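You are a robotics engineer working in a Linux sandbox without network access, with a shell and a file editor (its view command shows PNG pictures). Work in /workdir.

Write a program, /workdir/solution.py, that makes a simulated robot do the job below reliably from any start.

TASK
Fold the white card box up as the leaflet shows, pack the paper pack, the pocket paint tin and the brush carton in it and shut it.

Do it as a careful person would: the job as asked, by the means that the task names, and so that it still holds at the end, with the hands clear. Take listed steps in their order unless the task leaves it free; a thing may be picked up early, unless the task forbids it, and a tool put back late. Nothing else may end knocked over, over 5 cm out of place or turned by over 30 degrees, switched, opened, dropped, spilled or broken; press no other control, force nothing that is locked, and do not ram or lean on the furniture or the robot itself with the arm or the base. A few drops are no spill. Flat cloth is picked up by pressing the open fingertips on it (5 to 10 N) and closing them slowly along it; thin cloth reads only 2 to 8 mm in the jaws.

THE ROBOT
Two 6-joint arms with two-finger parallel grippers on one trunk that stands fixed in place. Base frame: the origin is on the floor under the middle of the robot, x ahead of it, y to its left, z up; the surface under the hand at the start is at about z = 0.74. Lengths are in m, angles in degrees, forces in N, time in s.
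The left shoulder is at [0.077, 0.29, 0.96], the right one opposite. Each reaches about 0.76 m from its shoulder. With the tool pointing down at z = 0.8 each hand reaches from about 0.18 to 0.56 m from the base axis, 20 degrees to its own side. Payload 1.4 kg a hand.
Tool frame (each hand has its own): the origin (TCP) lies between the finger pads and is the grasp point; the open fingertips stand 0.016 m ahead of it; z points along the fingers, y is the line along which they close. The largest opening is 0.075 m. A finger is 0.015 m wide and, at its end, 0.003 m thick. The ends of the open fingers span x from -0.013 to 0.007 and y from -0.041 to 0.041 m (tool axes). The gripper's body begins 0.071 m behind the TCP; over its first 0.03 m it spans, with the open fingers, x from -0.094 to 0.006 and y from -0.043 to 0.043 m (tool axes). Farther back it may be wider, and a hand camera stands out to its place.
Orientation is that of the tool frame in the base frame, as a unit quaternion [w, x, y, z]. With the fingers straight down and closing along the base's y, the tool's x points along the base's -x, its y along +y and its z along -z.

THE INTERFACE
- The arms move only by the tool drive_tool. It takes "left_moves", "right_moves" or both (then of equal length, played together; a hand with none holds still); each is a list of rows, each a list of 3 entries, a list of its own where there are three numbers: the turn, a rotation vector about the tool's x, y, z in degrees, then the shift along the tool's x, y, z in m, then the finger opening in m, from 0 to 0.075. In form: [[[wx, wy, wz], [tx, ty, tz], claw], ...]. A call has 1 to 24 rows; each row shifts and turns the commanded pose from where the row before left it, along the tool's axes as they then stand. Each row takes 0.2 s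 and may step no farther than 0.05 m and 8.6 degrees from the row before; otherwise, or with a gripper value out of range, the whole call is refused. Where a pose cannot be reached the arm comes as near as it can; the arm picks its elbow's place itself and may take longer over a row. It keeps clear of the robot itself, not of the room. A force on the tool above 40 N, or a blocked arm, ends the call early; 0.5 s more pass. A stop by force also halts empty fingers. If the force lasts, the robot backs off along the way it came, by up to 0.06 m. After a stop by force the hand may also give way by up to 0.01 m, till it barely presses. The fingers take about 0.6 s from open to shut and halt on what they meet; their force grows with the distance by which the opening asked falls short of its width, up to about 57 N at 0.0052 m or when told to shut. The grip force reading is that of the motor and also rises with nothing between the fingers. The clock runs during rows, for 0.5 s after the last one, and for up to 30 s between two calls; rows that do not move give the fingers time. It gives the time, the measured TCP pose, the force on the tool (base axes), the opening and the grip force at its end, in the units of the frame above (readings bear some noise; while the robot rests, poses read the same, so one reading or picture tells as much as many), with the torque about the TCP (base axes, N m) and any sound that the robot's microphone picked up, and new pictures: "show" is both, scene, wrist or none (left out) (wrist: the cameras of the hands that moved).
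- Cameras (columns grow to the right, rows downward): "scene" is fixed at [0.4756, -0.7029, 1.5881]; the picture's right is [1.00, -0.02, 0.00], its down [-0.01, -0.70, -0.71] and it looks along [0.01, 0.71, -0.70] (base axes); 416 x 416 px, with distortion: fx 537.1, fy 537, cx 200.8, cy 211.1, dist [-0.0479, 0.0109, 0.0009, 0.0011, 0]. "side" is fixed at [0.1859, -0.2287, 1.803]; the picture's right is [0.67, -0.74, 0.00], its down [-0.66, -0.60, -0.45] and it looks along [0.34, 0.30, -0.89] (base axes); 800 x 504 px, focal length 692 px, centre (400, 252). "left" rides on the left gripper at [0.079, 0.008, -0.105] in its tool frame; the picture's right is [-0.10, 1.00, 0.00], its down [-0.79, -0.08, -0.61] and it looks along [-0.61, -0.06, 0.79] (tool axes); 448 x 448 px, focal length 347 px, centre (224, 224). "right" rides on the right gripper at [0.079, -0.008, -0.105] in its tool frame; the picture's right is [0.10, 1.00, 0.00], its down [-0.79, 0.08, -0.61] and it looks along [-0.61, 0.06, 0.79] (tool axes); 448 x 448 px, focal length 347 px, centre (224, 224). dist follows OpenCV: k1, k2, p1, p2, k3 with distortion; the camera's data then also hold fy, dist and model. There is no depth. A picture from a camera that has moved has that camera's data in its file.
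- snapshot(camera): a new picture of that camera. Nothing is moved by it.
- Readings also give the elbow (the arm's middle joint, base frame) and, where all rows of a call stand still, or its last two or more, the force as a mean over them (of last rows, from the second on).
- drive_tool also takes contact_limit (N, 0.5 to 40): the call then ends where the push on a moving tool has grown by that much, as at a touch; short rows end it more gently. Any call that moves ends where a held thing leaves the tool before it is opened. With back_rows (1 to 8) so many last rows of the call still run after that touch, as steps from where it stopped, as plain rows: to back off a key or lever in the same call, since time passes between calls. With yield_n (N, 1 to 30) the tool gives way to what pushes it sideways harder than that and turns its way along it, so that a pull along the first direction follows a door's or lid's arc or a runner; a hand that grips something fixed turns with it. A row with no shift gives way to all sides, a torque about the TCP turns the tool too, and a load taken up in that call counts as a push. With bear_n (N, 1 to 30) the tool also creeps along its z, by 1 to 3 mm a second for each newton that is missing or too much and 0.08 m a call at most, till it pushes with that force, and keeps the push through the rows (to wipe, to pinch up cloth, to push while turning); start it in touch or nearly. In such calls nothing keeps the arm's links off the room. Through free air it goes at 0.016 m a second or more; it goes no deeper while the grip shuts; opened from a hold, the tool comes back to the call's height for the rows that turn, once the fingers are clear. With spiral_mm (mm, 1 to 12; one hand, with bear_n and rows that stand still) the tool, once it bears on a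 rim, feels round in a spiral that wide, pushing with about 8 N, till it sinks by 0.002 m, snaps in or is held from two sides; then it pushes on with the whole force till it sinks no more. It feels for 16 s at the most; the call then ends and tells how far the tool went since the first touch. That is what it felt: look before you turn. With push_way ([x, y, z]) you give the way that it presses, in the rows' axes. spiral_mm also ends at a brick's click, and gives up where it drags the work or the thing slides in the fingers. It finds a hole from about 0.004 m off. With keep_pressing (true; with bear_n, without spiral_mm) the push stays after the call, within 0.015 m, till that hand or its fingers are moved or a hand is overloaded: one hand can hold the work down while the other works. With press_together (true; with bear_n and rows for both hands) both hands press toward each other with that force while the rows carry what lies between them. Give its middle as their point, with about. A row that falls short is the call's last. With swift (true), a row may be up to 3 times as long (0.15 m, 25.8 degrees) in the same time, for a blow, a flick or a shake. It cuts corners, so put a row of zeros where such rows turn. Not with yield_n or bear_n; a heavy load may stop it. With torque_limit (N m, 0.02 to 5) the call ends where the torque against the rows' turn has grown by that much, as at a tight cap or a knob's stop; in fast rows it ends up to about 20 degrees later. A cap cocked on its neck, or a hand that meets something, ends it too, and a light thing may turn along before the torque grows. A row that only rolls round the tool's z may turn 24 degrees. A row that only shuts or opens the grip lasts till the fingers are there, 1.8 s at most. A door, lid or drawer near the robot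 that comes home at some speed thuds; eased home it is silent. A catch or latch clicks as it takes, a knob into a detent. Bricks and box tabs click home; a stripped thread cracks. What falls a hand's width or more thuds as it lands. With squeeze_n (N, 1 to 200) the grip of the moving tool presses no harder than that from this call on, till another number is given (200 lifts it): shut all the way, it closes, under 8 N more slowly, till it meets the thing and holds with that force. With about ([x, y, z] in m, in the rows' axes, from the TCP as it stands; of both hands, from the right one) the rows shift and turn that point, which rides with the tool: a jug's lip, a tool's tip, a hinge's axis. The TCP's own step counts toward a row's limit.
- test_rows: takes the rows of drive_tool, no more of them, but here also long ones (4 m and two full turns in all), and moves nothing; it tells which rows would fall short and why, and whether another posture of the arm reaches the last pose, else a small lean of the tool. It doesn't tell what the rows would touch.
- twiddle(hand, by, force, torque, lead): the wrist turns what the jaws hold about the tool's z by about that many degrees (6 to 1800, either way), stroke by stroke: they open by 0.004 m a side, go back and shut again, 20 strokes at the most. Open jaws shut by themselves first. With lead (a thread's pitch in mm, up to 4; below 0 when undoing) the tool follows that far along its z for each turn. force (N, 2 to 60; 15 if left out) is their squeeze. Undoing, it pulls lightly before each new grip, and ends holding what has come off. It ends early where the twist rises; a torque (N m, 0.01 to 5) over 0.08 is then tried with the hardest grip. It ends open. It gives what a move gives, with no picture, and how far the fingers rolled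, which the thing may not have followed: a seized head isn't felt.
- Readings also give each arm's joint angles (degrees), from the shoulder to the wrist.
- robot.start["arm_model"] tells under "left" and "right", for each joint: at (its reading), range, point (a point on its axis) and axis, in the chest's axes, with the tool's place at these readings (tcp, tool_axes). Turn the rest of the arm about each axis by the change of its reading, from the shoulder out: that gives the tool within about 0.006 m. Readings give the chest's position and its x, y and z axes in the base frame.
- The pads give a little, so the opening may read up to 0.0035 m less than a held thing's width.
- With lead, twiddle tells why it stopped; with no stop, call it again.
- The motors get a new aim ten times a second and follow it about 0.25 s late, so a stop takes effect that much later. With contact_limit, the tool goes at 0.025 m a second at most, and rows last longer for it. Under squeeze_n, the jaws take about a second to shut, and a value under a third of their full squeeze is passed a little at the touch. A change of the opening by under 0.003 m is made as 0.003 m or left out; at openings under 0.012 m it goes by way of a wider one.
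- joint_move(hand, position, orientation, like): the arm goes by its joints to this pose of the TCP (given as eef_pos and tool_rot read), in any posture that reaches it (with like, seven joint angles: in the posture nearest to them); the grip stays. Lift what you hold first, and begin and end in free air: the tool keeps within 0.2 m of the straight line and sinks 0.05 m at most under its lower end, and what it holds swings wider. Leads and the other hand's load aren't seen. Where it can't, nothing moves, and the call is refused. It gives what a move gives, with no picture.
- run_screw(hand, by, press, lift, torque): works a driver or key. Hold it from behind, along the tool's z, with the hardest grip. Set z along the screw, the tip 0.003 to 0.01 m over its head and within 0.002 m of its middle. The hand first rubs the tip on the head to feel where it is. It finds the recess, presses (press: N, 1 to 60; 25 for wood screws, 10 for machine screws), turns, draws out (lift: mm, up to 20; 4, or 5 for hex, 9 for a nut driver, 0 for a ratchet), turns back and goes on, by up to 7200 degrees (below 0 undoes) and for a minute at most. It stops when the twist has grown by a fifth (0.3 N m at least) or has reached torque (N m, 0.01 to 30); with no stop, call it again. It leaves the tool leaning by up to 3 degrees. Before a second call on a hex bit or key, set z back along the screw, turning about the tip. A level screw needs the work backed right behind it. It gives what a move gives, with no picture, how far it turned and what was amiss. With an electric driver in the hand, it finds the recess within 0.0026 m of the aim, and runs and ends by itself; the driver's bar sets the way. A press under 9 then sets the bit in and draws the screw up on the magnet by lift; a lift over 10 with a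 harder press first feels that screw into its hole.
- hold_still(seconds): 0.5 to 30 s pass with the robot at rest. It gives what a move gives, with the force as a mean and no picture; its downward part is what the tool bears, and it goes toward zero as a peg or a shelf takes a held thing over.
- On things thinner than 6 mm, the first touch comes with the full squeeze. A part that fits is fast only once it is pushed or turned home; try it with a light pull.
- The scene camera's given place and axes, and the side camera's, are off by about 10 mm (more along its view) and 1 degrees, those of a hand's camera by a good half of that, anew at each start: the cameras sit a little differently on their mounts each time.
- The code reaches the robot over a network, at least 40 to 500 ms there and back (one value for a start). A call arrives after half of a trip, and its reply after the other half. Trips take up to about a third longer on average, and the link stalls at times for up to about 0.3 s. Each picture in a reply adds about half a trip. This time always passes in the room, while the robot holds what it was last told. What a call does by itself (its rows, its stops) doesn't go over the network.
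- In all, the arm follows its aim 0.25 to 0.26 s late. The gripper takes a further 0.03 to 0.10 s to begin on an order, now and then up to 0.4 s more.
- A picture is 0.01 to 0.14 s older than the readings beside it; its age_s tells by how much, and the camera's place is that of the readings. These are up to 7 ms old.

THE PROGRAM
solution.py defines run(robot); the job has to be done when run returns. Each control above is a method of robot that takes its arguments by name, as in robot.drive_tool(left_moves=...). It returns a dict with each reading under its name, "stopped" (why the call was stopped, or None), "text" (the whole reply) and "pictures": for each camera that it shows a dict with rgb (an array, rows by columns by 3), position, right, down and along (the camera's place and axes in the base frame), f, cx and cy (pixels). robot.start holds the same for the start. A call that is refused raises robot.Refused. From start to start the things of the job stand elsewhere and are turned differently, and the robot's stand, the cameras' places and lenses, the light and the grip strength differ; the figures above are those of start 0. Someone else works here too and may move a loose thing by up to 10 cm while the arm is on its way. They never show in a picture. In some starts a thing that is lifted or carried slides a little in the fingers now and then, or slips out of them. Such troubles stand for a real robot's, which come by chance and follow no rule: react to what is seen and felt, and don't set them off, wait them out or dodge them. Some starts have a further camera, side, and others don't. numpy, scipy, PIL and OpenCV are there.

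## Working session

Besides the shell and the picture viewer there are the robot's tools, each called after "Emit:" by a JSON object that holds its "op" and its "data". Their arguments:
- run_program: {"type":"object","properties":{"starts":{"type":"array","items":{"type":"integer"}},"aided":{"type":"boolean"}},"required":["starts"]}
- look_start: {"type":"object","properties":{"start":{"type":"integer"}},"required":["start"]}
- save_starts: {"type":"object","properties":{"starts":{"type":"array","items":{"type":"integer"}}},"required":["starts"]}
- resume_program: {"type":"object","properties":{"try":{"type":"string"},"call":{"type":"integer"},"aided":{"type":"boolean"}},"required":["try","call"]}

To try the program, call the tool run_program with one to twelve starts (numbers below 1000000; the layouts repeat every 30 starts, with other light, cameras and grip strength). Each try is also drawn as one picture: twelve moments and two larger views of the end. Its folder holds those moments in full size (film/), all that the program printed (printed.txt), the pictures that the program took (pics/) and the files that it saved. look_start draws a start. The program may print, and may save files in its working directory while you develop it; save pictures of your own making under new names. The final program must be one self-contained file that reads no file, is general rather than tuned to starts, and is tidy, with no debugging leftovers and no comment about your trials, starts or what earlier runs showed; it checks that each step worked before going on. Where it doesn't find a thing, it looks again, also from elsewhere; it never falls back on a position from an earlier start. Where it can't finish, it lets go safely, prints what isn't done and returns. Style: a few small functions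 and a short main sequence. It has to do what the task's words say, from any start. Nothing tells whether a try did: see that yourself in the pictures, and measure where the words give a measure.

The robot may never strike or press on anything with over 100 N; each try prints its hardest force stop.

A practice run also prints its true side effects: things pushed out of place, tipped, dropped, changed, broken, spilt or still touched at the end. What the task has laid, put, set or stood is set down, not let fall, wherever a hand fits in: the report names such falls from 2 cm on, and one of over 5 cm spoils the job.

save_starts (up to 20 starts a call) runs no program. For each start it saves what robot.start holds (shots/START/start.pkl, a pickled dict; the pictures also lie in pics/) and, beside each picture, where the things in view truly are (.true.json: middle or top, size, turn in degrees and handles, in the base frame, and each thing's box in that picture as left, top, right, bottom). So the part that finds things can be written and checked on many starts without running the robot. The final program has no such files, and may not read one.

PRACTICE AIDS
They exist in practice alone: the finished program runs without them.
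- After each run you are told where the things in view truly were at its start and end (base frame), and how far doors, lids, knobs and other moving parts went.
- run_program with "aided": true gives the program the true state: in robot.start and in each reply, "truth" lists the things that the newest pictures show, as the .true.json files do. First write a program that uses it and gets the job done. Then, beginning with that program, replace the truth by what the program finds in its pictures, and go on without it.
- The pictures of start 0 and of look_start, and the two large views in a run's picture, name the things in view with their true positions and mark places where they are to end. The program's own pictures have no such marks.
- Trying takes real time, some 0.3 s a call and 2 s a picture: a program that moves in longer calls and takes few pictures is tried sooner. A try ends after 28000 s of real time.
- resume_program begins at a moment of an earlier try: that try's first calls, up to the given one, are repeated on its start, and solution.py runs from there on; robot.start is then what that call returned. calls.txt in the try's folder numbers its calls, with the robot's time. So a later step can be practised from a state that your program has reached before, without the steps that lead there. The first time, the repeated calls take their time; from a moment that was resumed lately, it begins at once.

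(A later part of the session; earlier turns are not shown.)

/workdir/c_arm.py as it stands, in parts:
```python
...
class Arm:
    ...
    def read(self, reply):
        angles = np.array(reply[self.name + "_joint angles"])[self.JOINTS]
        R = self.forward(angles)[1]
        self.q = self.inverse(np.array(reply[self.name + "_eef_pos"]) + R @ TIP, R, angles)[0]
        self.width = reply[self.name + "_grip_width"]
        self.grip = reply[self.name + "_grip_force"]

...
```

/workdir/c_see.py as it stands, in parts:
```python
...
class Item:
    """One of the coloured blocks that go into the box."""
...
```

```bash
cd /workdir && cat c_item.py
```

```text
from c_roll import *

# ---------------------------------------------------------------- the things to pack

GRASP, HOVER = 0.005, 0.078              # heights of the fingertips when they take a thing, and when they look at it


def above(point, height):
    return np.r_[point[:2], TABLE + height]


def before(item, R):
    """Where the fingertips hover to point at an item."""
    return above(item.centre - HOVER * R[:, 2], HOVER)


def reaches(arm, tip, R):
    """Whether an arm gets to a pose without stretching out."""
    q = arm.posture(tip, R)
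    return q is not None and q[2] > 34


def grasp(arm, item, leans):
    """Turn and lean at which a hand reaches an item with its jaws across it, or None."""
    ahead = azimuth(item.centre - arm.points[0])
    blade = ahead + wrap(2 * (item.yaw - ahead)) / 2
    for lean in (-12,) if item.centre[0] < 0.29 else leans:
        R = tool(blade, lean, blade)
        if all(reaches(arm, tip, R) for tip in (above(item.centre, 0), before(item, R))):
            return R, lean
    return None


def towing(arm, item):
    """Where a leaning finger rests on a far item's near end or hooks over its far edge, and the hand's turn."""
    axes = yaw(item.yaw)
    along, across, _ = axes.T @ unit((item.centre - arm.points[0]) * [1, 1, 0])
    point = above(item.centre + axes @ [-0.025 * along ** 3, 0.019 * across, 0], item.size[2])
    ahead = azimuth(point - arm.points[0])
    turns = [tool(ahead - 90, lean, ahead) for lean in range(24, 68, 7)]
    return point, next((R for R in turns if reaches(arm, point + 0.02 * R[:, 2], R)), turns[-1])


def sightings(bot, item):
    """Look for an item from ever more places, pausing whenever there is a place to try."""
    if item.centre is not None:
        yield
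    for picture in itertools.chain(bot.overview(), bot.lookouts(("right", "left"))):
        if item.find(picture):
            yield


def hover(bot, item, arms):
    """Bring the first hand that reaches an item over it; gives the hand and its grasp, or None for towing."""
    holds = [(arm, grasp(arm, item, (0, 15, 30) if arm is bot.right else (0,))) for arm in arms]
    arm, hold = next((pair for pair in holds if pair[1]), holds[-1])
    bot.park(bot.left if arm is bot.right else bot.right)
    if hold:
        bot.travel(arm, before(item, hold[0]), hold[0], OPEN, HOVER)
    else:
        point, R = towing(arm, item)
        bot.travel(arm, point - 0.09 * R[:, 2], R, OPEN, HOVER)
    return arm, hold


def find_item(bot, item, arms):
    """Hover right over an item, seeing it clearly; gives the hand and its grasp."""
    for _ in sightings(bot, item):
        with contextlib.suppress(Failed):
            for _ in range(4):
                (arm, hold), centre, angle = hover(bot, item, arms), item.centre, item.yaw
                clear = item.find(bot.picture(arm.name), centre - 0.19, centre + 0.19)
                dev.item(bot, item, clear)
                turned = wrap(2 * (item.yaw - angle)) / 2
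                if np.linalg.norm(item.centre - centre) < 0.009 and abs(turned) < 5:
                    if clear > 0.95:
                        return arm, hold and (yaw(turned) @ hold[0], hold[1])
                    break
    item.centre = None
    raise Failed(f"the {item.name} is not to be seen")


def room(bot, item, points):
    """How far some points are from the box, the other items and the gap between the tables."""
    others = [other.outline() for other in bot.items if other is not item and other.centre is not None]
    taken = np.concatenate([bot.box.surface()[::3], bot.gap, *others])
    return np.linalg.norm(np.array(points)[:, None, :2] - taken[:, :2], axis=2).min()


def tow(bot, arm, item):
    """Draw an item nearer with the shut fingers."""
    point, R = towing(arm, item)
    out = (item.centre - arm.points[0]) * [1, 1, 0]
    length = np.clip(np.linalg.norm(out) - 0.47, 0.05, 0.2)
    ways = [length * yaw(angle)[:, 0] for angle in (180, 165, 195, 150, 210, 135, 225, 245, 265)]
    ways = [way for way in ways if (item.centre + way)[0] > 0.38 and np.linalg.norm(out + way) < np.linalg.norm(out) - 0.3 * length]
    way = max(ways or [-length * unit(out)],
              key=lambda way: min(room(bot, item, np.linspace(item.centre + 0.4 * way, item.centre + way, 6)), 0.06))
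    bot.follow({arm: [(point - 0.09 * R[:, 2], R, 0.0)] * 3 + [(point - 0.015 * R[:, 2],)]}, step=0.02)
    bot.follow({arm: [(point,), (point, R, None, wrench(-6 * UP))]}, step=0.006)
    dev.status(bot, 'on item', [arm])
    point, down = (point, 8) if arm.pose[0][2] > TABLE + 0.007 else (above(point, 0.007), 1)
    bot.follow({arm: [(tip, R, None, wrench(2 * unit(way) - down * UP)) for tip in (point, point + way)]}, step=0.012)
    dev.status(bot, 'towed', [arm])
    item.centre = item.centre + (arm.pose[0] - point) * [1, 1, 0]
    bot.retreat(arm, [(None, None, None, FREE), (above(arm.goal[0], 0.035),), (above(arm.goal[0] - 0.04 * R[:, 2], HOVER),)])


def pick(bot, arm, item, R):
    """Take an item gently across its width; False if the jaws do not hold it."""
    opening = min(item.size[1] + 0.022, OPEN)
    bot.follow({arm: [(before(item, R), R, opening), (above(item.centre, GRASP),), (above(item.centre, -0.002),)]}, step=0.015)
    floor = arm.pose[0][2] - TABLE
    dev.say('floor', round(1000 * floor, 1))
    if floor < 0.01:
        bot.move(arm, above(item.centre, floor + GRASP + 0.002))
        for _ in range(3):
            bot.follow({arm: [(None, None, 0.0)] * 7}, squeeze_n=10)
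            if arm.grip > 4:
                break
    elif floor < 0.028:                      # a finger rests on a neighbour, which it can shove away
        aside = min(0.02 * R[:, 1], -0.02 * R[:, 1], key=lambda way: room(bot, item, [item.centre + 2 * way]))
        bot.move(arm, arm.goal[0] + aside, push=wrench(3 * unit(aside)), step=0.005)
    dev.status(bot, 'picked gf%.0f' % arm.grip, [arm])
    if -0.011 < arm.width - item.size[1] < 0.004:
        return True
    bot.retreat(arm, [(None, None, opening)] * 4 + [(before(item, R),)])
    return False


def set_down(bot, arm, item, tip, R):
    """Carry the held item low over the table, set it down and let go."""
    height = max(arm.goal[0][2] - TABLE, 0.036)
    if bot.follow({arm: [(above(arm.goal[0], height),), (above(tip, height), R)]}, step=0.02, holding=True):
        bot.move(arm, tip, step=0.01, holding=True)
    dev.status(bot, 'set down', [arm])
    release(bot, arm, item)


def release(bot, arm, item):
    tip, R = arm.pose
    item.centre, item.yaw = above(tip, item.size[2] / 2), azimuth(R[:, 0])
    bot.follow({arm: [(None, None, item.size[1] + 0.007)] * 5})
    bot.retreat(arm, [(above(arm.goal[0], 0.025),)] * int(tip[2] < TABLE + 0.02) + [(before(item, R),)])


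def stow(bot, arm, item):
    """Set the held item into its place in the box, or back where it was if the box is not there."""
    def slot(height):
        return bot.box.at(*item.slot[:2], 1000 * height), bot.box.axes @ tool(item.slot[2])

    start = arm.goal
    try:
        if not bot.follow({arm: [(above(start[0], HOVER),), slot(HOVER)]}, step=0.02, holding=True):
            return release(bot, arm, item)
        bot.survey(arm)
        slid = item.slide(bot.picture(arm.name), arm.pose[0], arm.pose[1][:, 0])
        dev.status(bot, 'slid %.0f' % (1000 * slid), [arm])
        slid -= np.clip(slid, -0.005, 0.005)
        tip, R = slot(GRASP + CARD - 0.001)
        set_down(bot, arm, item, tip - slid * R[:, 0], R)
    except Failed:
        set_down(bot, arm, item, *start)
        raise


def shift(bot, item, arms, spots, done):
    """Move an item until it is where it is wanted: the right hand to a free spot, the left hand into the box."""
    for _ in range(10):
        arm, hold = find_item(bot, item, arms)
        if done():
            return
        if not hold:
            tow(bot, arm, item)
        elif not pick(bot, arm, item, hold[0]):
            continue
        elif arm is bot.left:
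            stow(bot, arm, item)
        else:
            spot = max(spots, key=lambda spot: min(room(bot, item, [spot]), 0.075))
            set_down(bot, arm, item, above(spot, GRASP - 0.001), tool(spot[2], hold[1], spot[2]))
    raise Failed(f"the {item.name} does not get to its place")


def make_room(bot):
    """Take the items off the part of the table where the box is to be folded."""
    def clear(item):
        return item.outline()[:, 1].max() < bot.place[1] / 1000 - 0.225 or item.outline()[:, 0].min() > 0.59

    spots = [(x, y, 0) for y in np.linspace(-0.1, -0.34, 7) for x in (0.5, 0.45, 0.4)]
    for item in bot.items:
        if item.centre is None:
            next(sightings(bot, item), None)
    for item in sorted(bot.items, key=lambda item: 0 if item.centre is None else item.centre[0]):
        if item.centre is None or not clear(item):
            shift(bot, item, [bot.right], spots, lambda: clear(item))
    bot.park(bot.right)


def pack(bot, item):
    """Bring an item in front of the box with the right hand, and into it with the left."""
    def inside():
        corners = np.array([bot.box.local(corner) for corner in item.outline()])
        return np.all(np.abs(corners[:, :2] - [0, 5]) < [81, 71])

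    shift(bot, item, bot.arms, [(0.4, 0.02, 0), (0.39, -0.01, 0), (0.44, 0.03, 0)], inside)
```

```bash
cd /workdir && ls runs/119_start224/pics | awk -F_ '$1>=548 && $1<=586' | tr '\n' ' '; echo; sed -n '/^class Item/,$p' c_see.py
```

```text
551_left.json 551_left.png 552_side.json 552_side.png 554_left.json 554_left.png 555_side.json 555_side.png 557_left.json 557_left.png 558_side.json 558_side.png 567_left.json 567_left.png 568_side.json 568_side.png 576_left.json 576_left.png 577_side.json 577_side.png 586_left.json 586_left.png 
class Item:
    """One of the coloured blocks that go into the box."""

    def __init__(self, name, size, hues, slot):
        self.name, self.size, self.hues, self.slot = name, np.array(size) / 1000, hues, slot
        self.centre, self.yaw = None, 0.0

    def outline(self):
        """The corners of its footprint, and the points between them."""
        return self.centre + np.array(list(itertools.product((-0.5, 0, 0.5), (-0.5, 0.5), (0,)))) * self.size @ yaw(self.yaw).T

    def evidence(self, view, seen):
        """Where a view has the item's colour, where it has another one rather than glare, and how its edges run."""
        hue, saturation, value = cv2.split(cv2.cvtColor(np.exp(view), cv2.COLOR_RGB2HSV))
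        value /= np.percentile(value[seen], 60)
        first, last, pale = self.hues
        own = (hue > first) & (hue < last) & (saturation > pale) & (value > 2 * pale)
        other = ~own & ((saturation > pale + 0.05) | (value < 1.0))
        x, y = [cv2.Sobel(cv2.GaussianBlur(view, (0, 0), 0.9), -1, *order) / 8 for order in ((0, 1), (1, 0))]
        size = np.maximum((x * x + y * y).sum(2), 0.01)
        layers = np.dstack([own, other, (x * x - y * y).sum(2) / size, (2 * x * y).sum(2) / size])
        return (layers * cv2.erode(seen.astype(np.uint8), None)[..., None]).astype(np.float32)

    def patterns(self, angle, cell):
        """Weights for the evidence: over the item's top, and for all that speaks for it lying there."""
        steps = np.arange(-34, 35) * cell
        beyond = np.abs(np.dstack(np.meshgrid(steps, steps, indexing="ij")) @ yaw(angle)[:2, :2]) - self.size[:2] / 2
        inside, ring, edge = [weights / weights.sum() for weights in (
            beyond.max(2) < 0, np.abs(beyond.max(2) - 0.008) < 0.004, np.maximum(1 - np.abs(beyond.max(2)) / cell, 0))]
        edge = (edge * (1 - 2 * beyond.argmax(2)))[..., None] * sideways(2 * angle)
        return np.float32(inside), np.float32(np.dstack([-0.7 * ring, -inside, edge]))

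    def slide(self, picture, tip, along):
        """How far the held item's middle is from the fingertips along the jaws; 0 if its ends are not seen."""
        grid, view, seen = picture.from_above(tip - 0.1, tip + 0.1, tip[2] + self.size[2] - 0.006, 0.002)
        x, y = (grid - tip) @ along, (grid - tip) @ cross(UP, along)
        own = x[(cv2.medianBlur(self.evidence(view, seen)[..., 0], 3) > 0) & (np.abs(y) < self.size[1] / 2)]
        self.ends = (own.min(), own.max()) if len(own) else (0, 0)  # dev
        return (own.min() + own.max()) / 2 if len(own) and abs(np.ptp(own) - self.size[0]) < 0.015 else 0.0

    def find(self, picture, low=(0.14, -0.45), high=(0.88, 0.55)):
        """Look for the item between two corners; gives how clearly it is seen, or 0."""
        cell, best = 0.002, (0,)
        grid, view, seen = picture.from_above(low, high, TABLE + self.size[2], cell)
        evidence = self.evidence(view, seen) if seen.any() else None
        for angle in range(0, 180, 3) if seen.any() else ():
            inside, pattern = self.patterns(angle, cell)
            score = np.sqrt(np.abs(cv2.matchTemplate(evidence[..., 0], inside, cv2.TM_CCORR)))
            score += cv2.matchTemplate(evidence, pattern, cv2.TM_CCORR)
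            i, j = np.unravel_index(score.argmax(), score.shape)
            best = max(best, (score[i, j], angle, *grid[i + 34, j + 34] - self.size[2] / 2 * UP))
        self.score = best[0]  # dev
        if best[0] < 0.75:
            return 0.0
        self.yaw, self.centre = best[1], np.array(best[2:])
        return best[0]
```

```bash
cd /workdir && head -50 runs/119_start217/log.txt; head -30 runs/119_start224/log.txt
```

```text
== find the blank t=0 real=0 saved at 0
10 see at 450 294 141  | -8 -4 -0 t0
12 see at 451 291 141  | -9 -1 -0 t0
14 see at 453 291 141  | -11 -1 -0 t0
17 see at 456 293 141  | -14 -3 -0 t0
   edge 0.24800000000000008 -0.22399999999999975 [408. 197.  -1.]
== make room for folding t=34 real=22 saved at 17
20 see L -0/-0 at 460 291 141  | -18 -1 -0 t0
  prise 71/68 gf15 z-1 lean 28 g50/51 gf0 [8.3] guess 3
29 see L 5/8 at 461 290 141  | -18 -0 -0 t0
  prise 69/68 gf11 z-2 lean 27 g60/48 gf6 [50.9] guess 19
38 see L 22/22 at 452 295 141  | -18 -0 -0 t0
  STOP 42 stopped in row 6 (left hand): the force on the tool passed its limit at 40 N (the readings are from after the 
  prise 69/67 gf10 z-1 lean 27 g54/43 gf1 [73.1] guess 25
48 see L 35/35 at 446 299 141  | -19 0 -0 t0
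51 pinched 25 gf21 l(-83,26,35)F(-1,-1,-6)g2 L=88 | -21 4 -0 t0
52 carried l(-86,24,34)F(-1,-2,-7)g2  | -19 4 -0 t0
53 carried l(-79,30,34)F(-1,-2,-7)g2  | -28 4 -0 t0
56 see L 49/49 at 437 309 142  | -20 2 0 t0
59 see L 49/49 at 437 309 142  | -20 2 -0 t0
62 pinched 30 gf54 l(-83,28,20)F(-0,-1,-2)g2  | -23 3 -0 t2
63 carried l(-94,18,19)F(0,-0,-1)g2  | -8 4 1 t2
64 carried l(-80,29,19)F(0,-0,-1)g2  | -26 4 1 t2
67 see L 50/50 at 439 319 142  | -22 2 1 t0
71 see L 50/50 at 439 319 142  | -22 2 1 t0
74 pinched 30 gf54 l(-86,32,19)F(-0,-1,2)g2  | -23 2 1 t2
75 carried l(-96,24,19)F(-0,-1,3)g2  | -11 2 1 t2
77 carried l(36,88,20)F(0,-0,-2)g2  | -25 3 -91 t2
78 carried l(-95,115,20)F(0,0,-3)g2  | -84 -27 -49 t2
81 see L 51/51 at 407 291 2  | -20 3 0 t0
86 see at 406 289 1  | -19 5 1 t0
88 see at 406 288 1  | -19 6 1 t0
90 see at 406 287 1  | -19 7 1 t0
92 see at 405 287 1  | -18 7 1 t0
== fold the right side t=218 real=172 saved at 111
114 see L 51/51 at 406 286 1  | -19 8 1 t0
117 pinched 30 gf54 l(-86,27,21)F(-0,0,1)g2  | -18 9 2 t0
118 carried l(-98,-58,21)F(-0,-0,-2)g2  | -27 -78 -0 t1
121 see L 51/51 at 412 200 0  | -15 9 1 t0
125 see R 0/1 at 412 200 0  | -15 9 1 t0
  prise 70/68 gf16 z-0 lean 29 g63/50 gf8 [47.8] guess 18
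134 see R 21/21 at 412 200 0  | -15 9 1 t0
  prise 69/67 gf9 z-0 lean 26 g57/43 gf3 [69.5] guess 32
143 see R 36/35 at 412 200 0  | -15 8 1 t0
146 pinched 25 gf20 l(84,29,23)F(1,-1,1)g2 R=85 L=51 | -18 12 1 t4
148 bent 130 l(61,31,10)F(0,-0,3)g2 R=126 | -32 12 1 t1
153 see R 70/70 at 409 200 -0  | -15 9 1 t0
157 crushed 29 gf3 l(45,32,5)F(0,0,-26)g33 RB=-9 R=139 RF=-9 | -16 9 1 t0
163 see R 80/80 at 408 200 -1  | -15 9 2 t0
== fold the left side t=316 real=255 saved at 163
== find the blank t=0 real=0 saved at 0
10 see at 500 71 23  | 3 2 0 t0
12 see at 498 71 23  | 5 2 0 t0
14 see at 498 71 23  | 5 2 0 t0
16 see at 498 71 23  | 5 2 0 t0
   edge 0.3280000000000002 -0.33199999999999985 [410. 197.  -1.]
== make room for folding t=32 real=24 saved at 16
19 see L -0/0 at 497 72 23  | 6 1 0 t0
  prise 64/68 gf10 z-1 lean 32 g59/45 gf10 [45.3] guess 19
28 see L 18/18 at 495 71 23  | 7 1 0 t0
  prise 67/67 gf8 z-1 lean 30 g58/43 gf8 [64.7] guess 33
37 see L 30/29 at 494 70 23  | 6 1 0 t0
40 pinched 21 gf9 l(-85,27,31)F(-1,1,1)g3 L=86 | 10 -2 0 t1
41 carried l(-107,216,30)F(-1,0,-1)g3  | -86 127 -23 t1
44 see L 48/49 at 413 198 1  | 8 1 0 t0
47 see at 413 198 1  | 8 1 0 t0
49 see at 413 198 1  | 8 1 0 t0
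51 see at 413 197 1  | 8 2 0 t0
53 see at 413 197 1  | 8 2 0 t0
== fold the right side t=133 real=105 saved at 72
75 see R 0/1 at 412 198 1  | 9 1 -0 t0
  prise 70/68 gf13 z-1 lean 26 g50/50 gf0 [7.8] guess 3
84 see R 5/8 at 401 197 1  | 10 1 0 t0
  prise 71/68 gf14 z-1 lean 26 g63/50 gf10 [51.5] guess 19
93 see R 21/21 at 394 197 1  | 10 1 -0 t0
  prise 69/67 gf9 z-0 lean 23 g56/43 gf9 [66.4] guess 28
102 see R 30/30 at 382 195 1  | 10 1 -0 t0
105 pinched 21 gf7 l(84,33,31)F(0,-1,2)g4 L=48 R=85 | 5 3 -0 t0
107 bent 130 l(66,34,25)F(1,-1,0)g4 R=126 | 6 3 -0 t0
112 see R 70/70 at 383 192 1  | 10 1 0 t0
```

```bash
cd /workdir && ls runs/119_start224/pics | grep png | tail -48 | tr '\n' ' '; cat mont.py
```

```text
587_side.png 589_left.png 590_side.png 594_left.png 595_side.png 601_left.png 602_side.png 605_right.png 611_side.png 612_scene.png 615_right.png 617_right.png 619_right.png 621_right.png 623_right.png 625_right.png 628_left.png 631_right.png 635_left.png 638_right.png 646_side.png 647_scene.png 652_side.png 653_scene.png 656_right.png 658_right.png 660_right.png 662_right.png 664_right.png 666_right.png 669_left.png 672_right.png 675_left.png 679_right.png 687_side.png 688_scene.png 693_side.png 694_scene.png 697_right.png 699_right.png 701_right.png 703_right.png 705_right.png 707_right.png 710_left.png 713_right.png 716_left.png 720_right.png import sys,cv2,numpy as np
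def mont(files,out,cols,scale=1.0,labels=None):
    ims=[cv2.imread(f) if isinstance(f,str) else f for f in files]
    ims=[i if i is not None else np.zeros((10,10,3),np.uint8) for i in ims]
    ims=[cv2.resize(i,None,fx=scale,fy=scale,interpolation=cv2.INTER_CUBIC if scale>1 else cv2.INTER_AREA) for i in ims]
    h=max(i.shape[0] for i in ims);w=max(i.shape[1] for i in ims)
    rows=(len(ims)+cols-1)//cols
    M=np.zeros((rows*h,cols*w,3),np.uint8)
    for k,i in enumerate(ims):
        r,c=divmod(k,cols);M[r*h:r*h+i.shape[0],c*w:c*w+i.shape[1]]=i
        if labels: cv2.putText(M,str(labels[k]),(c*w+4,r*h+16),0,0.55,(0,255,255),2)
    cv2.imwrite(out,M)
if __name__=='__main__':
    out,cols,scale=sys.argv[1],int(sys.argv[2]),float(sys.argv[3])
    fs=sys.argv[4:]
    mont(fs,out,cols,scale,[f.split('/')[-1][:-4] for f in fs])
```

```bash
cd /workdir && P=runs/119_start224/pics; python3 mont.py /tmp/m.png 3 1 $P/605_right.png $P/612_scene.png $P/615_right.png $P/631_right.png $P/638_right.png $P/611_side.png
```

```text
(no output)
```

View /tmp/m.png

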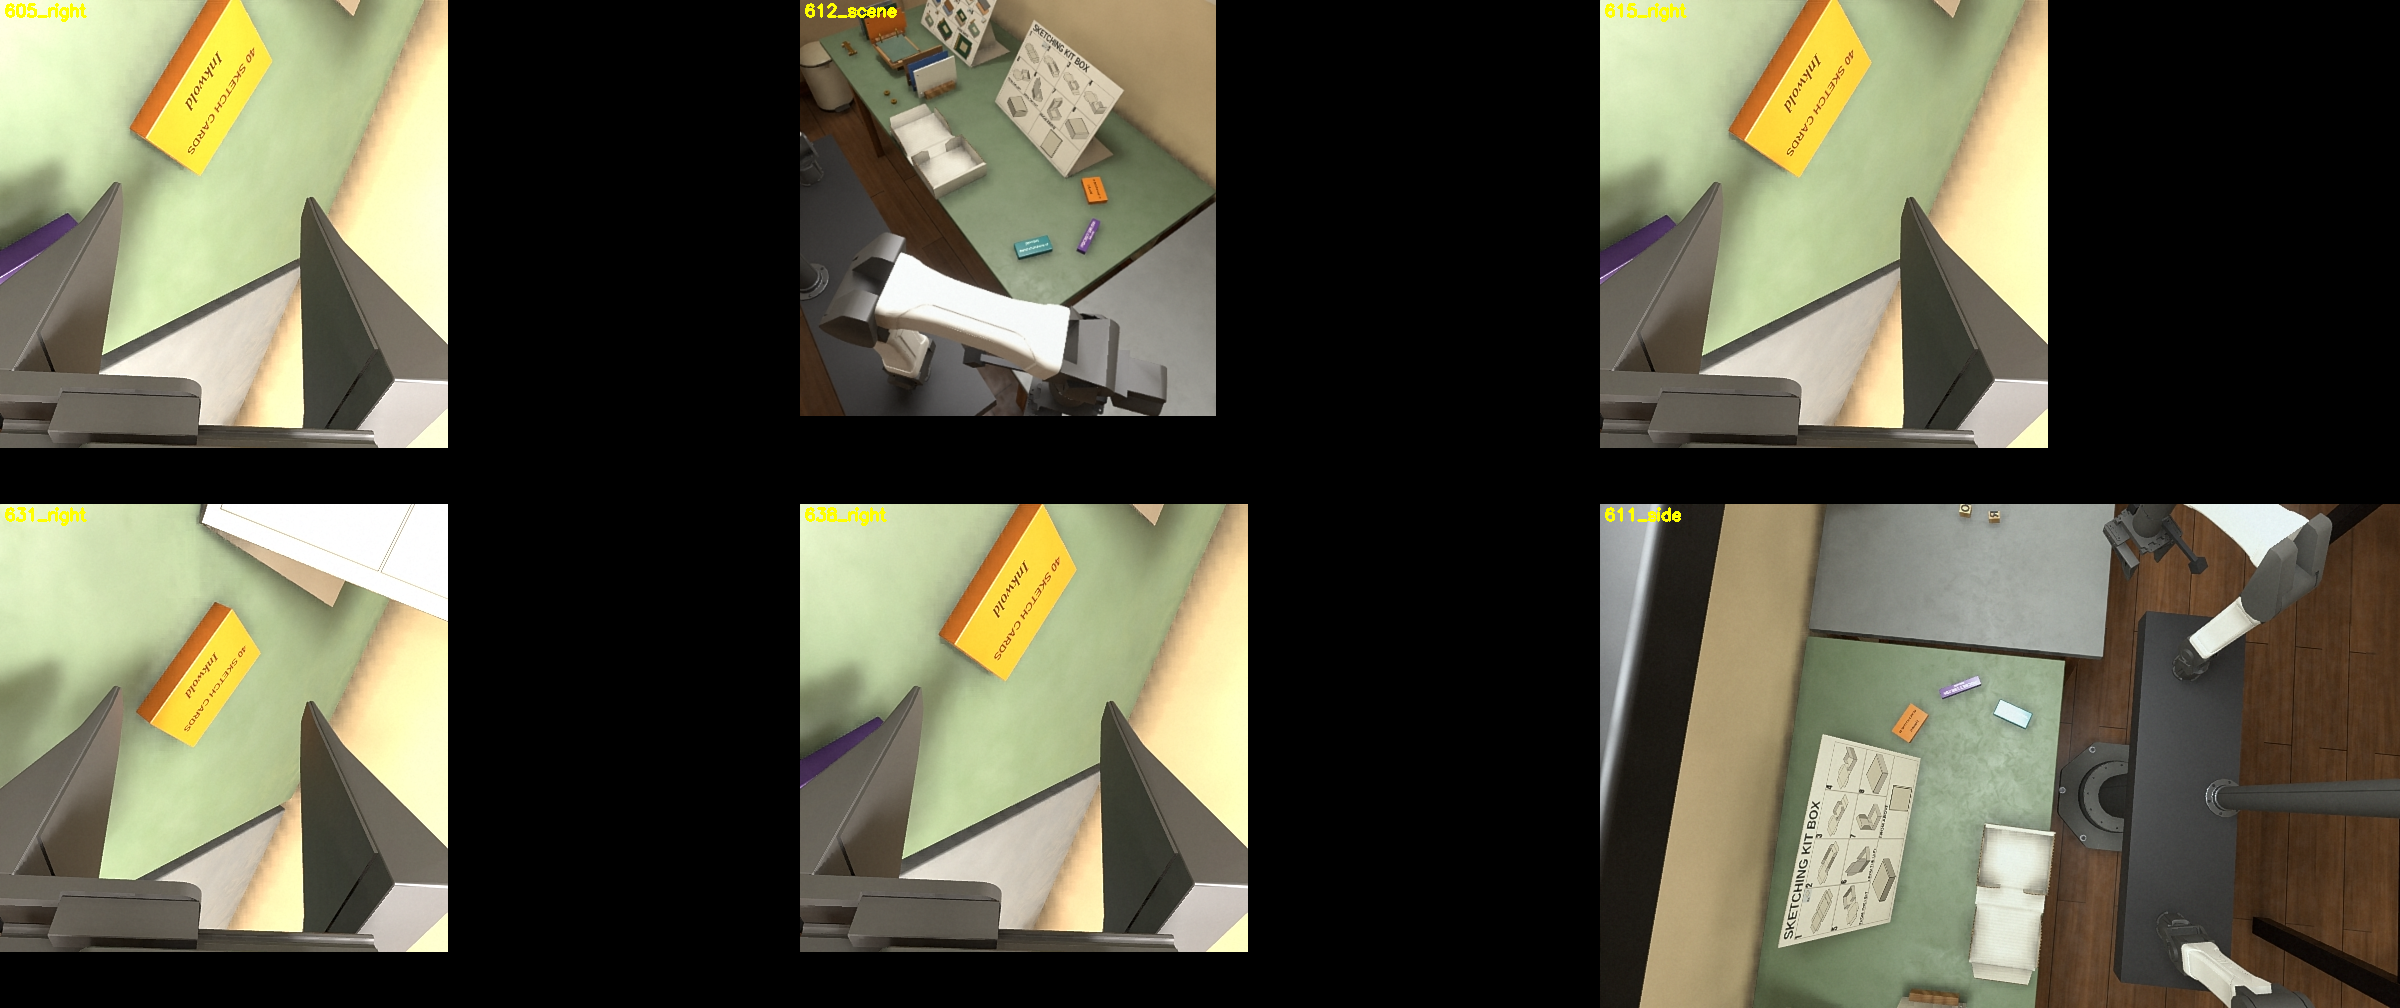

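```bash
cd /workdir && grep -n "Item(" c_*.py; sed -n '1,/^class Item/p' c_see.py | head -90; python3 -c "
import cv2,numpy as np
im=cv2.imread('runs/119_start224/pics/605_right.png')[...,::-1].astype(np.float32)/255
hsv=cv2.cvtColor(im,cv2.COLOR_RGB2HSV)
for p in [(140,170),(30,225),(80,165),(250,400),(100,410),(5,350)]: print(p,im[p]*255,hsv[p])
"
```

```text
c_job.py:22:        self.items = [Item("paper pack", (88, 55, 16), (8, 42, 0.33), (-22, 35, 0)),
c_job.py:23:                      Item("paint tin", (95, 45, 18), (150, 205, 0.2), (-22, -27, 0)),
c_job.py:24:                      Item("brush carton", (110, 24, 17), (245, 325, 0.15), (52, 4, -90))]
from c_box import *

# ---------------------------------------------------------------- pictures

APEX = np.array([[0.004, -0.0392, 0.0], [0.004, 0.0392, 0.0]])    # corners of the open fingers, from TIP


class Picture:
    """One picture with its camera; the camera's pose follows the calibration."""

    def __init__(self, name, data, robot):
        self.name, self.rgb = name, np.asarray(data["rgb"])
        self.focal = np.array([data["f"], data.get("fy", data["f"])])
        self.middle = np.array([data["cx"], data["cy"]]) - 0.5
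        self.dist = np.zeros(5) if data.get("dist") is None else np.array(data["dist"], float)
        self.given = squared([data["right"], data["down"], data["along"]]), np.array(data["position"], float)
        self.axes, self.position = self.given
        self.arm = getattr(robot, name, None)
        self.limbs = np.concatenate([arm.limbs() for arm in robot.arms if arm is not self.arm])
        logs = np.log(cv2.GaussianBlur(self.rgb.astype(np.float32), (0, 0), 0.6) + 12)
        self.white = logs.mean(2) - 1.5 * np.maximum(0, cv2.blur(logs[..., 1] - logs[..., 0], (2, 2)))
        self.hidden = np.zeros(self.white.shape, bool)
        if self.arm:
            self.q, self.load = self.arm.q, self.arm.load(self.arm.q)
            tip, R = self.arm.forward(self.q)[:2]
            self.given = self.given[0] @ R, R.T @ (self.given[1] - tip)
            self.hidden = self.gripper()

    def gripper(self):
        """Pixels that the hand's own gripper covers: a wedge below each fingertip, and the lowest rows."""
        self.axes, self.position = self.mount(self.arm.error[-6:])
        (rows, columns), share = np.indices(self.white.shape), self.arm.width / OPEN
        hidden = rows > 360
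        for side, (column, row) in zip((-1, 1), self.project(APEX * [1, share, 1])):
            out, below = side * (columns - column), rows - row + 12
            hidden |= (below > 0) & (out > -13 - 0.08 * below) & (out < 11 + (0.6 + 0.45 * share) * below)
        return hidden

    def mount(self, error):
        """The camera's axes and place with their errors (a turn in degrees and a shift in mm, in its own axes)."""
        axes, position = self.given
        return turn(np.radians(error[:3])).T @ axes, position + axes.T @ error[3:] / 1000

    def calibrate(self, error):
        """Set the camera's pose; gives its turn and shift per unit of each error."""
        axes, position = self.mount(error[-6:])
        spins, shifts = np.zeros((0, 3)), np.zeros((0, 3))
        if self.arm:
            tip, R, points, joints = self.arm.forward(self.q + self.arm.bend(self.load, error))
            axes, position = axes @ R.T, tip + R @ position
            rates = np.radians(np.r_[np.eye(6), np.eye(6), np.eye(6)[1:4] * self.load[:, None]])
            spins, shifts = rates @ joints, rates @ cross(joints, position - points)
        self.axes, self.position = axes, position
        return np.r_[spins, np.radians(axes), np.zeros((3, 3))], np.r_[shifts, np.zeros((3, 3)), axes / 1000]

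    def project(self, points):
        local = (points - self.position) @ self.axes.T
        flat = np.clip(local[..., :2] / np.maximum(local[..., 2:], 0.01), -2, 2)
        (k1, k2, p1, p2, k3), x, y = self.dist, flat[..., 0], flat[..., 1]
        r2 = x * x + y * y
        flat = flat * (1 + r2 * (k1 + r2 * (k2 + r2 * k3)))[..., None] + np.stack(
            [2 * p1 * x * y + p2 * (r2 + 2 * x * x), p1 * (r2 + 2 * y * y) + 2 * p2 * x * y], axis=-1)
        return flat * self.focal + self.middle

    def slopes(self, points):
        """Pixels per metre that the points move."""
        return np.stack([self.project(points + 1e-4 * e) - self.project(points - 1e-4 * e)
                         for e in np.eye(3)], axis=-1) / 2e-4

    def sees(self, points):
        """Which points lie in the picture and behind no arm."""
        pixels = np.rint(self.project(points)).astype(int)
        rays = points - self.position
        depth = np.linalg.norm(rays, axis=1)
        seen = np.all((pixels > 3) & (pixels < np.array(self.white.shape[::-1]) - 4), axis=1)
        seen &= rays @ self.axes[2] > 0.6 * depth
        seen[seen] = ~self.hidden[pixels[seen, 1], pixels[seen, 0]]
        balls = self.limbs[:, :3] - self.position
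        along = (rays / depth[:, None]) @ balls.T
        blocked = (np.sum(balls ** 2, axis=1) - along ** 2 < self.limbs[:, 3] ** 2) & (along > 0)
        return seen & ~np.any(blocked & (along < depth[:, None] + 0.02), axis=1)

    def from_above(self, low, high, height, cell):
        """A level grid between two corners, the logarithms of the colours on it, and where they are seen."""
        grid = np.stack(np.meshgrid(np.arange(low[0], high[0], cell), np.arange(low[1], high[1], cell), [height],
                                    indexing="ij"), axis=-1)[:, :, 0]
        view = cv2.remap(self.rgb, self.project(grid).astype(np.float32), None, cv2.INTER_LINEAR)
        return grid, np.log(view + np.float32(12)), np.array([self.sees(row) for row in grid])

    def gradient(self, blur):
(140, 170) [255. 238.  66.] [54.603165   0.7411764  1.       ]
(30, 225) [254. 246.  76.] [57.30336     0.70078725  0.99607843]
(80, 165) [205. 112.  40.] [26.18181     0.80487794  0.8039216 ]
(250, 400) [255. 255. 207.] [59.99996     0.18823525  1.        ]
(100, 410) [253. 243. 178.] [51.999977    0.29644263  0.99215686]
(5, 350) [227. 196. 155.] [34.166653    0.31718054  0.8901961 ]
```

```bash
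cd /workdir && python3 - <<'E'
s=open('c_see.py').read()
s=s.replace("""        value /= np.percentile(value[seen], 60)
        first, last, pale = self.hues
""","""        first, last, pale = self.hues
        last = last + 21 * ((value > 252) & (saturation > pale + 0.12))     # overexposure shifts a strong colour's hue
        value /= np.percentile(value[seen], 60)
""")
open('c_see.py','w').write(s)
E
for d in runs/119_start*/; do echo $d; for n in "paper pack" "paint tin" "brush carton"; do grep " $n .*score" $d/log.txt | sed 's/.*score \([0-9.]*\).*/\1/' | tr '\n' ' '; echo; done; done; cat dev.py | head -120
```

```text
runs/119_start217/
1.85 1.84 1.90 1.83 
1.57 1.59 1.47 
1.65 1.45 1.34 1.53 1.27 
runs/119_start218/
1.85 1.85 1.86 
1.58 1.70 1.73 1.31 1.69 1.54 1.53 
1.73 1.48 1.50 1.40 1.45 1.41 
runs/119_start222/
1.81 1.86 1.91 1.88 1.86 
1.47 1.54 1.46 1.58 1.60 1.54 
1.56 1.63 1.59 1.34 1.21 
runs/119_start223/
1.87 1.91 1.91 1.92 1.90 
1.71 1.62 1.58 1.53 1.35 
1.54 1.53 1.56 1.50 1.43 1.39 1.41 
runs/119_start224/
0.52 0.53 0.52 0.54 0.54 0.51 0.51 0.63 0.54 0.52 0.52 0.56 0.53 


runs/119_start225/
1.89 1.74 1.88 1.88 1.88 1.81 
1.72 1.53 1.52 
1.64 1.58 1.56 
runs/119_start226/
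1.90 1.88 1.92 1.93 1.85 1.82 
1.58 1.50 1.41 
1.36 1.42 1.34 
runs/119_start227/
1.85 1.84 1.88 1.32 1.83 1.79 
1.72 1.75 1.69 1.62 1.58 
1.64 1.68 1.60 1.49 
runs/119_start228/
1.57 1.39 1.88 1.83 1.78 
1.47 1.47 1.44 1.56 
1.59 1.60 1.57 1.22 
runs/119_start229/
1.58 1.89 1.87 1.85 1.81 
0.90 1.64 1.55 1.55 
1.61 1.58 1.37 
runs/119_start230/
1.77 1.82 1.88 1.85 1.80 
1.64 1.61 1.61 
1.69 1.69 1.35 1.41 1.45 1.51 1.58 
runs/119_start231/
1.84 1.89 1.80 
1.61 1.69 1.64 1.64 1.57 
1.53 1.61 1.60 1.62 
"""Development hooks; every line that mentions dev is stripped from the final program."""
import pickle, os, sys, time, numpy as np, cv2
np.set_printoptions(precision=3,suppress=True,linewidth=200)
SHORT={'left side':'L','right side':'R','left back ear':'LB','right back ear':'RB','left front ear':'LF','right front ear':'RF','back wall':'back','front wall':'front','wall top':'top','inner wall':'inner','lid':'lid','lid flap':'flap','left lid wing':'LW','right lid wing':'RW','pocket paint tin':'paint tin'}
KEY={'left side':'L','right side':'R','left back ear':'LB','right back ear':'RB','left front ear':'LF','right front ear':'RF','left wing':'LW','right wing':'RW'}
RESUME=None;ONCE=False;UNTIL=None;NOSIDE=False;note='';T0=time.time()
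START=int(os.getcwd().split('start')[-1]) if 'start' in os.getcwd() else -1
class Link:
    def __init__(s,robot,n=0):
        s.r=robot;s.start=robot.start;s.Refused=robot.Refused;s.n=n;s.truth={};s.seen={};s.note(robot.start)
        if NOSIDE: s.start['pictures'].pop('side',None)
        if START>=0: sys.stdout=open('log.txt','w',buffering=1)
    def note(s,r):
        for t in r.get('truth') or []:
            k=t['name'].replace('white card box ','');k=SHORT.get(k,k);s.truth[k]=t;s.seen[k]=s.n
    def __getattr__(s,name):
        def call(**kw):
            s.n+=1;r=getattr(s.r,name)(**kw);s.note(r)
            if r['stopped']: print('  STOP',s.n,r['stopped'][:110])
            for l in r['text'].split('\n'):
                if any(w in l for w in('short','sound','heard','click','thud','out of reach')): print('  !',s.n,l[:200])
            return r
        return call
    def angles(s):
        old=s.__dict__.setdefault('old',{});new={k:t['now'] for k,t in s.truth.items() if 'now' in t and abs(t['now']-old.get(k,0))>2.5};old.update(new)
        return ' '.join('%s=%.0f'%x for x in new.items())
def say(*a): print('  ',*a)
def draw(w,p):
    px,n,free,_,_=w.linearise(p,w.state);im=p.rgb[...,::-1].copy()
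    for u,k,f in zip(px,n,free):
        cv2.line(im,tuple(np.rint(u*16).astype(int)),tuple(np.rint((u+2*k)*16).astype(int)),(0,0,255) if f else (255,0,0),1,cv2.LINE_AA,4)
    return im
def save(bot):
    w=bot.world
    pickle.dump(([a.__dict__ for a in bot.arms],{k:v for k,v in bot.__dict__.items() if k not in('link','left','right','arms','reply','world','items')},[i.__dict__ for i in bot.items],bot.link.truth,w.state,w.cover),open(f'state_{bot.link.n}.pkl','wb'));print('saved at',bot.link.n)
def restore(bot,run,n):
    A,extra,I,truth,x,P=pickle.load(open(f'/workdir/runs/{run}/state_{n}.pkl','rb'))
    for a,d in zip(bot.arms,A): a.__dict__.update({'adrift':True,**d})
    for a,d in zip(bot.items,I): a.centre,a.yaw=d['centre'],d['yaw']
    NOSIDE and extra.pop('fixed');bot.__dict__.update(extra);bot.world.cover=P;bot.world.publish(x)
    bot.link.n=n;bot.link.seen={**{k:0 for k in truth},**{k:n for k in bot.link.truth}};bot.link.truth={**truth,**bot.link.truth};bot.link.angles()
def resume(bot,steps):
    names=[s[0] for s in steps]
    if UNTIL: steps=steps[:[UNTIL in n for n in names].index(True)+1]+[('stop',lambda bot:None)]
    if RESUME:
        restore(bot,*RESUME);steps=steps[names.index(bot.stage):]
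    return steps
def stage(bot,name):
    bot.stage=name;print('==',name,'t=%.0f real=%.0f'%(bot.reply.get('time',0),time.time()-T0),end=' ');save(bot)
def felt(a):
    G=a.give(a.q)[:,:3];e=getattr(a,'sent',a.q)-a.q;W=1/np.array([0.35,1.25,0.8,0.55,0.7,0.6])
    return np.linalg.lstsq(G*W[:,None],e*W,rcond=None)[0]
def error(bot):
    c=bot.box.centre;x=bot.link.truth.get('white card box')
    return '' if not x else '| %.0f %.0f %.0f t%s'%(1000*(x['centre'][0]-c[0]),1000*(x['centre'][1]-c[1]),(x['yaw']-bot.box.yaw+180)%360-180,x['tilt'])
def status(bot,t='',arms=None):
    L=bot.link;c,B=bot.box.centre,bot.box.axes
    i=lambda v:','.join('%.0f'%k for k in v)
    f=lambda a:'%s(%s)F(%s)g%.0f'%(a.name[0],i(1000*B.T@(a.pose[0]-c)),i(B.T@felt(a)),1000*a.width)
    print(L.n,t,*[f(a) for a in arms or []],L.angles(),error(bot))
def true_angle(bot,n): return bot.link.truth.get(KEY.get(n,n),{}).get('now',np.nan)
def leaned(bot,a,c):
    z=a.pose[1][:,2];return np.degrees(np.arctan2(z@c.out,-z[2]))
def prised(bot,arm,crease):
    print('  prise',note,'lean %.0f g%.0f/%.0f gf%.0f'%(leaned(bot,arm,crease),1000*arm.width,1000*arm.opening,arm.grip),[true_angle(bot,n) for n in crease.creases],'guess %.0f'%bot.box[crease.name])
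def check(bot,pictures,names,shares):
    from c_box import NAMES
    w=bot.world
    print(bot.link.n,'see',*['%s %.0f/%.0f'%(KEY.get(n,n),bot.box[n],true_angle(bot,n)) for n in names],'at %.0f %.0f %.0f'%tuple(w.state[w.PLACE]),np.round(shares,1) if min(shares)<0.6 else '',error(bot))
    for p in pictures: cv2.imwrite('see_%03d_%s.jpg'%(bot.link.n,p.name),draw(w,p))
    pickle.dump((pictures,w.state,w.cover,names,[true_angle(bot,n) for n in NAMES]),open('see_%03d.pkl'%bot.link.n,'wb'))
def item(bot,it,found):
    t=bot.link.truth.get(it.name)
    print(bot.link.n,it.name,'found' if found else 'NOT FOUND','%.0f %.0f %.0f score %.2f'%(*1000*it.centre[:2],it.yaw,it.score),'' if not t else '| %.0f %.0f %.0f z%.0f t%s'%(*1000*(t['centre']-it.centre)[:2],(t['yaw']-it.yaw+90)%180-90,1000*t['centre'][2]-740,t['tilt']))
def lid_state(bot):
    L=bot.link
    if 'white card box' in L.truth: print('     ',*['%s%s %.0f'%(k,'' if L.seen[k]>=L.n-1 else '?',L.truth[k]['now']) for k in('back','lid','flap','LW','RW') if k in L.truth])
def roll_state(bot):
    L=bot.link
    if 'white card box' in L.truth: print('     ',*['%s%s %.1f'%(k,'' if L.seen[k]>=L.n else '?',L.truth[k]['now']) for k in('front','top','inner') if k in L.truth])
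JOINTS=[]
def joints(bot):
    with open('joints.pkl','ab') as f: pickle.dump((bot.link.n,[(a.aim,getattr(a,'sent',a.aim),a.q,a.heading,a.push,a.width,a.grip,bot.reply[a.name+'_ft_force']) for a in bot.arms]),f)
SPOIL=[]
def spoil(n):
    if n in SPOIL: SPOIL.remove(n);print('SPOILT',n);return True
```

```bash
cd /workdir && cat > t_col.py <<'E'
import sys,json,glob,types
from c_job import *
from multiprocessing import Pool
class A:
    def limbs(s): return np.array([[0,0,-5,0.01]])
bot=types.SimpleNamespace(arms=[A()])
def items(): return [Item("paper pack", (88, 55, 16), (8, 42, 0.33), 0),Item("paint tin", (95, 45, 18), (150, 205, 0.2), 0),Item("brush carton", (110, 24, 17), (245, 325, 0.15), 0)]
def one(d):
    out=[]
    for cam in('left','right'):
        fs=sorted(glob.glob(d+'/pics/*_%s.png'%cam))
        vals={0:[],1:[],2:[]};tab=[]
        for f in fs[-45:]:
            im=cv2.imread(f)[:360,:,::-1].astype(np.float32)+12
            h,s,v=cv2.split(cv2.cvtColor(cv2.blur(im,(3,3)),cv2.COLOR_RGB2HSV))
            m=(h>65)&(h<150)&(s>0.08)&(v>60); tab.append([np.median(x[m]) for x in(h,s,v)] if m.sum()>500 else [np.nan]*3)
            for k,(a,b,c) in enumerate([(5,63,0.55),(155,215,0.3),(240,330,0.25)]):
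                m=(h>a)&(h<b)&(s>c)&(v>70)
                if m.sum()>2500: vals[k].append([np.percentile(h[m],20),np.percentile(h[m],80),np.median(s[m]),np.median(v[m])])
        out.append('%s %-5s table %3.0f %.2f %3.0f | '%(d[-12:],cam,*np.nanmedian(tab,0))+' | '.join('%3.0f-%3.0f %.2f %3.0f'%(np.min(v,0)[0],np.max(v,0)[1],np.median(v,0)[2],np.median(v,0)[3]) if v else ' '*16 for v in vals.values()))
    return '\n'.join(out)
if __name__=='__main__':
    print('\n'.join(Pool(8).map(one,sorted(glob.glob('runs/119_start*/'))+sorted(glob.glob('runs/116_start*/')))))
E
python3 t_col.py
```

```text
numpy/lib/_nanfunctions_impl.py:1214: RuntimeWarning: Mean of empty slice
  return np.nanmean(a, axis, out=out, keepdims=keepdims)
multiprocessing.pool.RemoteTraceback: 
"""
Traceback (most recent call last):
  File "/workdir/t_col.py", line 20, in one
    out.append('%s %-5s table %3.0f %.2f %3.0f | '%(d[-12:],cam,*np.nanmedian(tab,0))+' | '.join('%3.0f-%3.0f %.2f %3.0f'%(np.min(v,0)[0],np.max(v,0)[1],np.median(v,0)[2],np.median(v,0)[3]) if v else ' '*16 for v in vals.values()))
                                                   ^^^^^^^^^^^^^^^^^^^^^^^^^^^^^^^^^^
TypeError: Value after * must be an iterable, not numpy.float64
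"""

The above exception was the direct cause of the following exception:

Traceback (most recent call last):
  File "/workdir/t_col.py", line 23, in <module>
    print('\n'.join(Pool(8).map(one,sorted(glob.glob('runs/119_start*/'))+sorted(glob.glob('runs/116_start*/')))))
                    ~~~~~~~~~~~^^^^^^^^^^^^^^^^^^^^^^^^^^^^^^^^^^^^^^^^^^^^^^^^^^^^^^^^^^^^^^^^^^^^^^^^^^^^^^^^^
TypeError: Value after * must be an iterable, not numpy.float64
```

```bash
cd /workdir && sed -i "s/+sorted(glob.glob('runs\/116_start\*\/'))//" t_col.py && python3 t_col.py 2>&1 | tail -30
```

```text
19_start217/ left  table  76 0.23 158 |  24- 38 0.72 236 | 170-176 0.49 116 | 277-287 0.45 138
19_start217/ right table  69 0.24 154 |  25- 31 0.71 217 | 169-175 0.47 130 | 283-292 0.37 108
19_start218/ left  table  82 0.22 164 |  24- 32 0.78 249 | 173-178 0.49 122 | 272-281 0.41 143
19_start218/ right table  66 0.27 157 |  24- 32 0.70 249 | 165-172 0.49 125 | 286-302 0.37 134
19_start222/ left  table  72 0.22 132 |  22- 34 0.76 182 | 170-178 0.46 111 | 278-289 0.40 119
19_start222/ right table  66 0.25 139 |  21- 37 0.72 237 | 162-172 0.41 104 | 285-293 0.37 134
19_start223/ left  table  66 0.25 147 |  22- 28 0.77 159 | 170-175 0.46 104 | 282-296 0.36 118
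19_start223/ right table  79 0.23 151 |  25- 33 0.75 222 | 172-177 0.50 117 | 277-281 0.39 125
19_start224/ left  table  86 0.19 141 |  26- 28 0.56  80 |                  |                 
19_start224/ right table  79 0.21 238 |  26- 59 0.69 266 | 176-181 0.47 240 |                 
19_start225/ left  table  73 0.21 156 |  22- 33 0.71 190 | 174-178 0.49 109 | 276-285 0.41 134
19_start225/ right table  82 0.20 159 |  24- 33 0.71 225 | 176-180 0.53 125 | 274-276 0.38 126
19_start226/ left  table  66 0.28 138 |  21- 27 0.76 184 | 164-171 0.48 110 | 286-306 0.41 120
19_start226/ right table  69 0.26 141 |  23- 40 0.76 227 | 166-174 0.49 120 | 284-293 0.34 114
19_start227/ left  table  96 0.16 167 |  24- 31 0.76 222 | 179-185 0.52 123 | 263-275 0.41 161
19_start227/ right table  93 0.17 157 |  26- 32 0.74 255 | 182-186 0.53 131 | 267-275 0.44 126
19_start228/ left  table  70 0.22 146 |  22- 28 0.73 213 | 173-177 0.44 111 | 278-291 0.43 139
19_start228/ right table  75 0.21 161 |  25- 30 0.72 251 | 173-179 0.55 105 | 277-287 0.40 120
19_start229/ left  table  83 0.21 149 |  24- 30 0.76 238 | 174-179 0.49 117 | 272-280 0.44 141
19_start229/ right table  74 0.22 153 |  24- 31 0.73 224 | 169-178 0.52 146 | 278-282 0.39 149
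19_start230/ left  table  95 0.17 155 |  24- 29 0.77 205 | 180-184 0.54 119 | 264-274 0.42 145
19_start230/ right table  66 0.20 152 |  22- 29 0.58 133 | 179-184 0.47 142 | 278-286 0.42 126
19_start231/ left  table  94 0.15 160 |  23- 34 0.76 235 | 179-186 0.51 123 | 264-277 0.40 147
19_start231/ right table  87 0.16 159 |  23- 31 0.70 235 | 178-185 0.51 121 | 271-284 0.43 142
```

```bash
cd /workdir && P=runs/119_start224/pics; python3 mont.py /tmp/m.png 6 0.6 $(ls $P/*_right.png | head -24)
```

```text
(no output)
```

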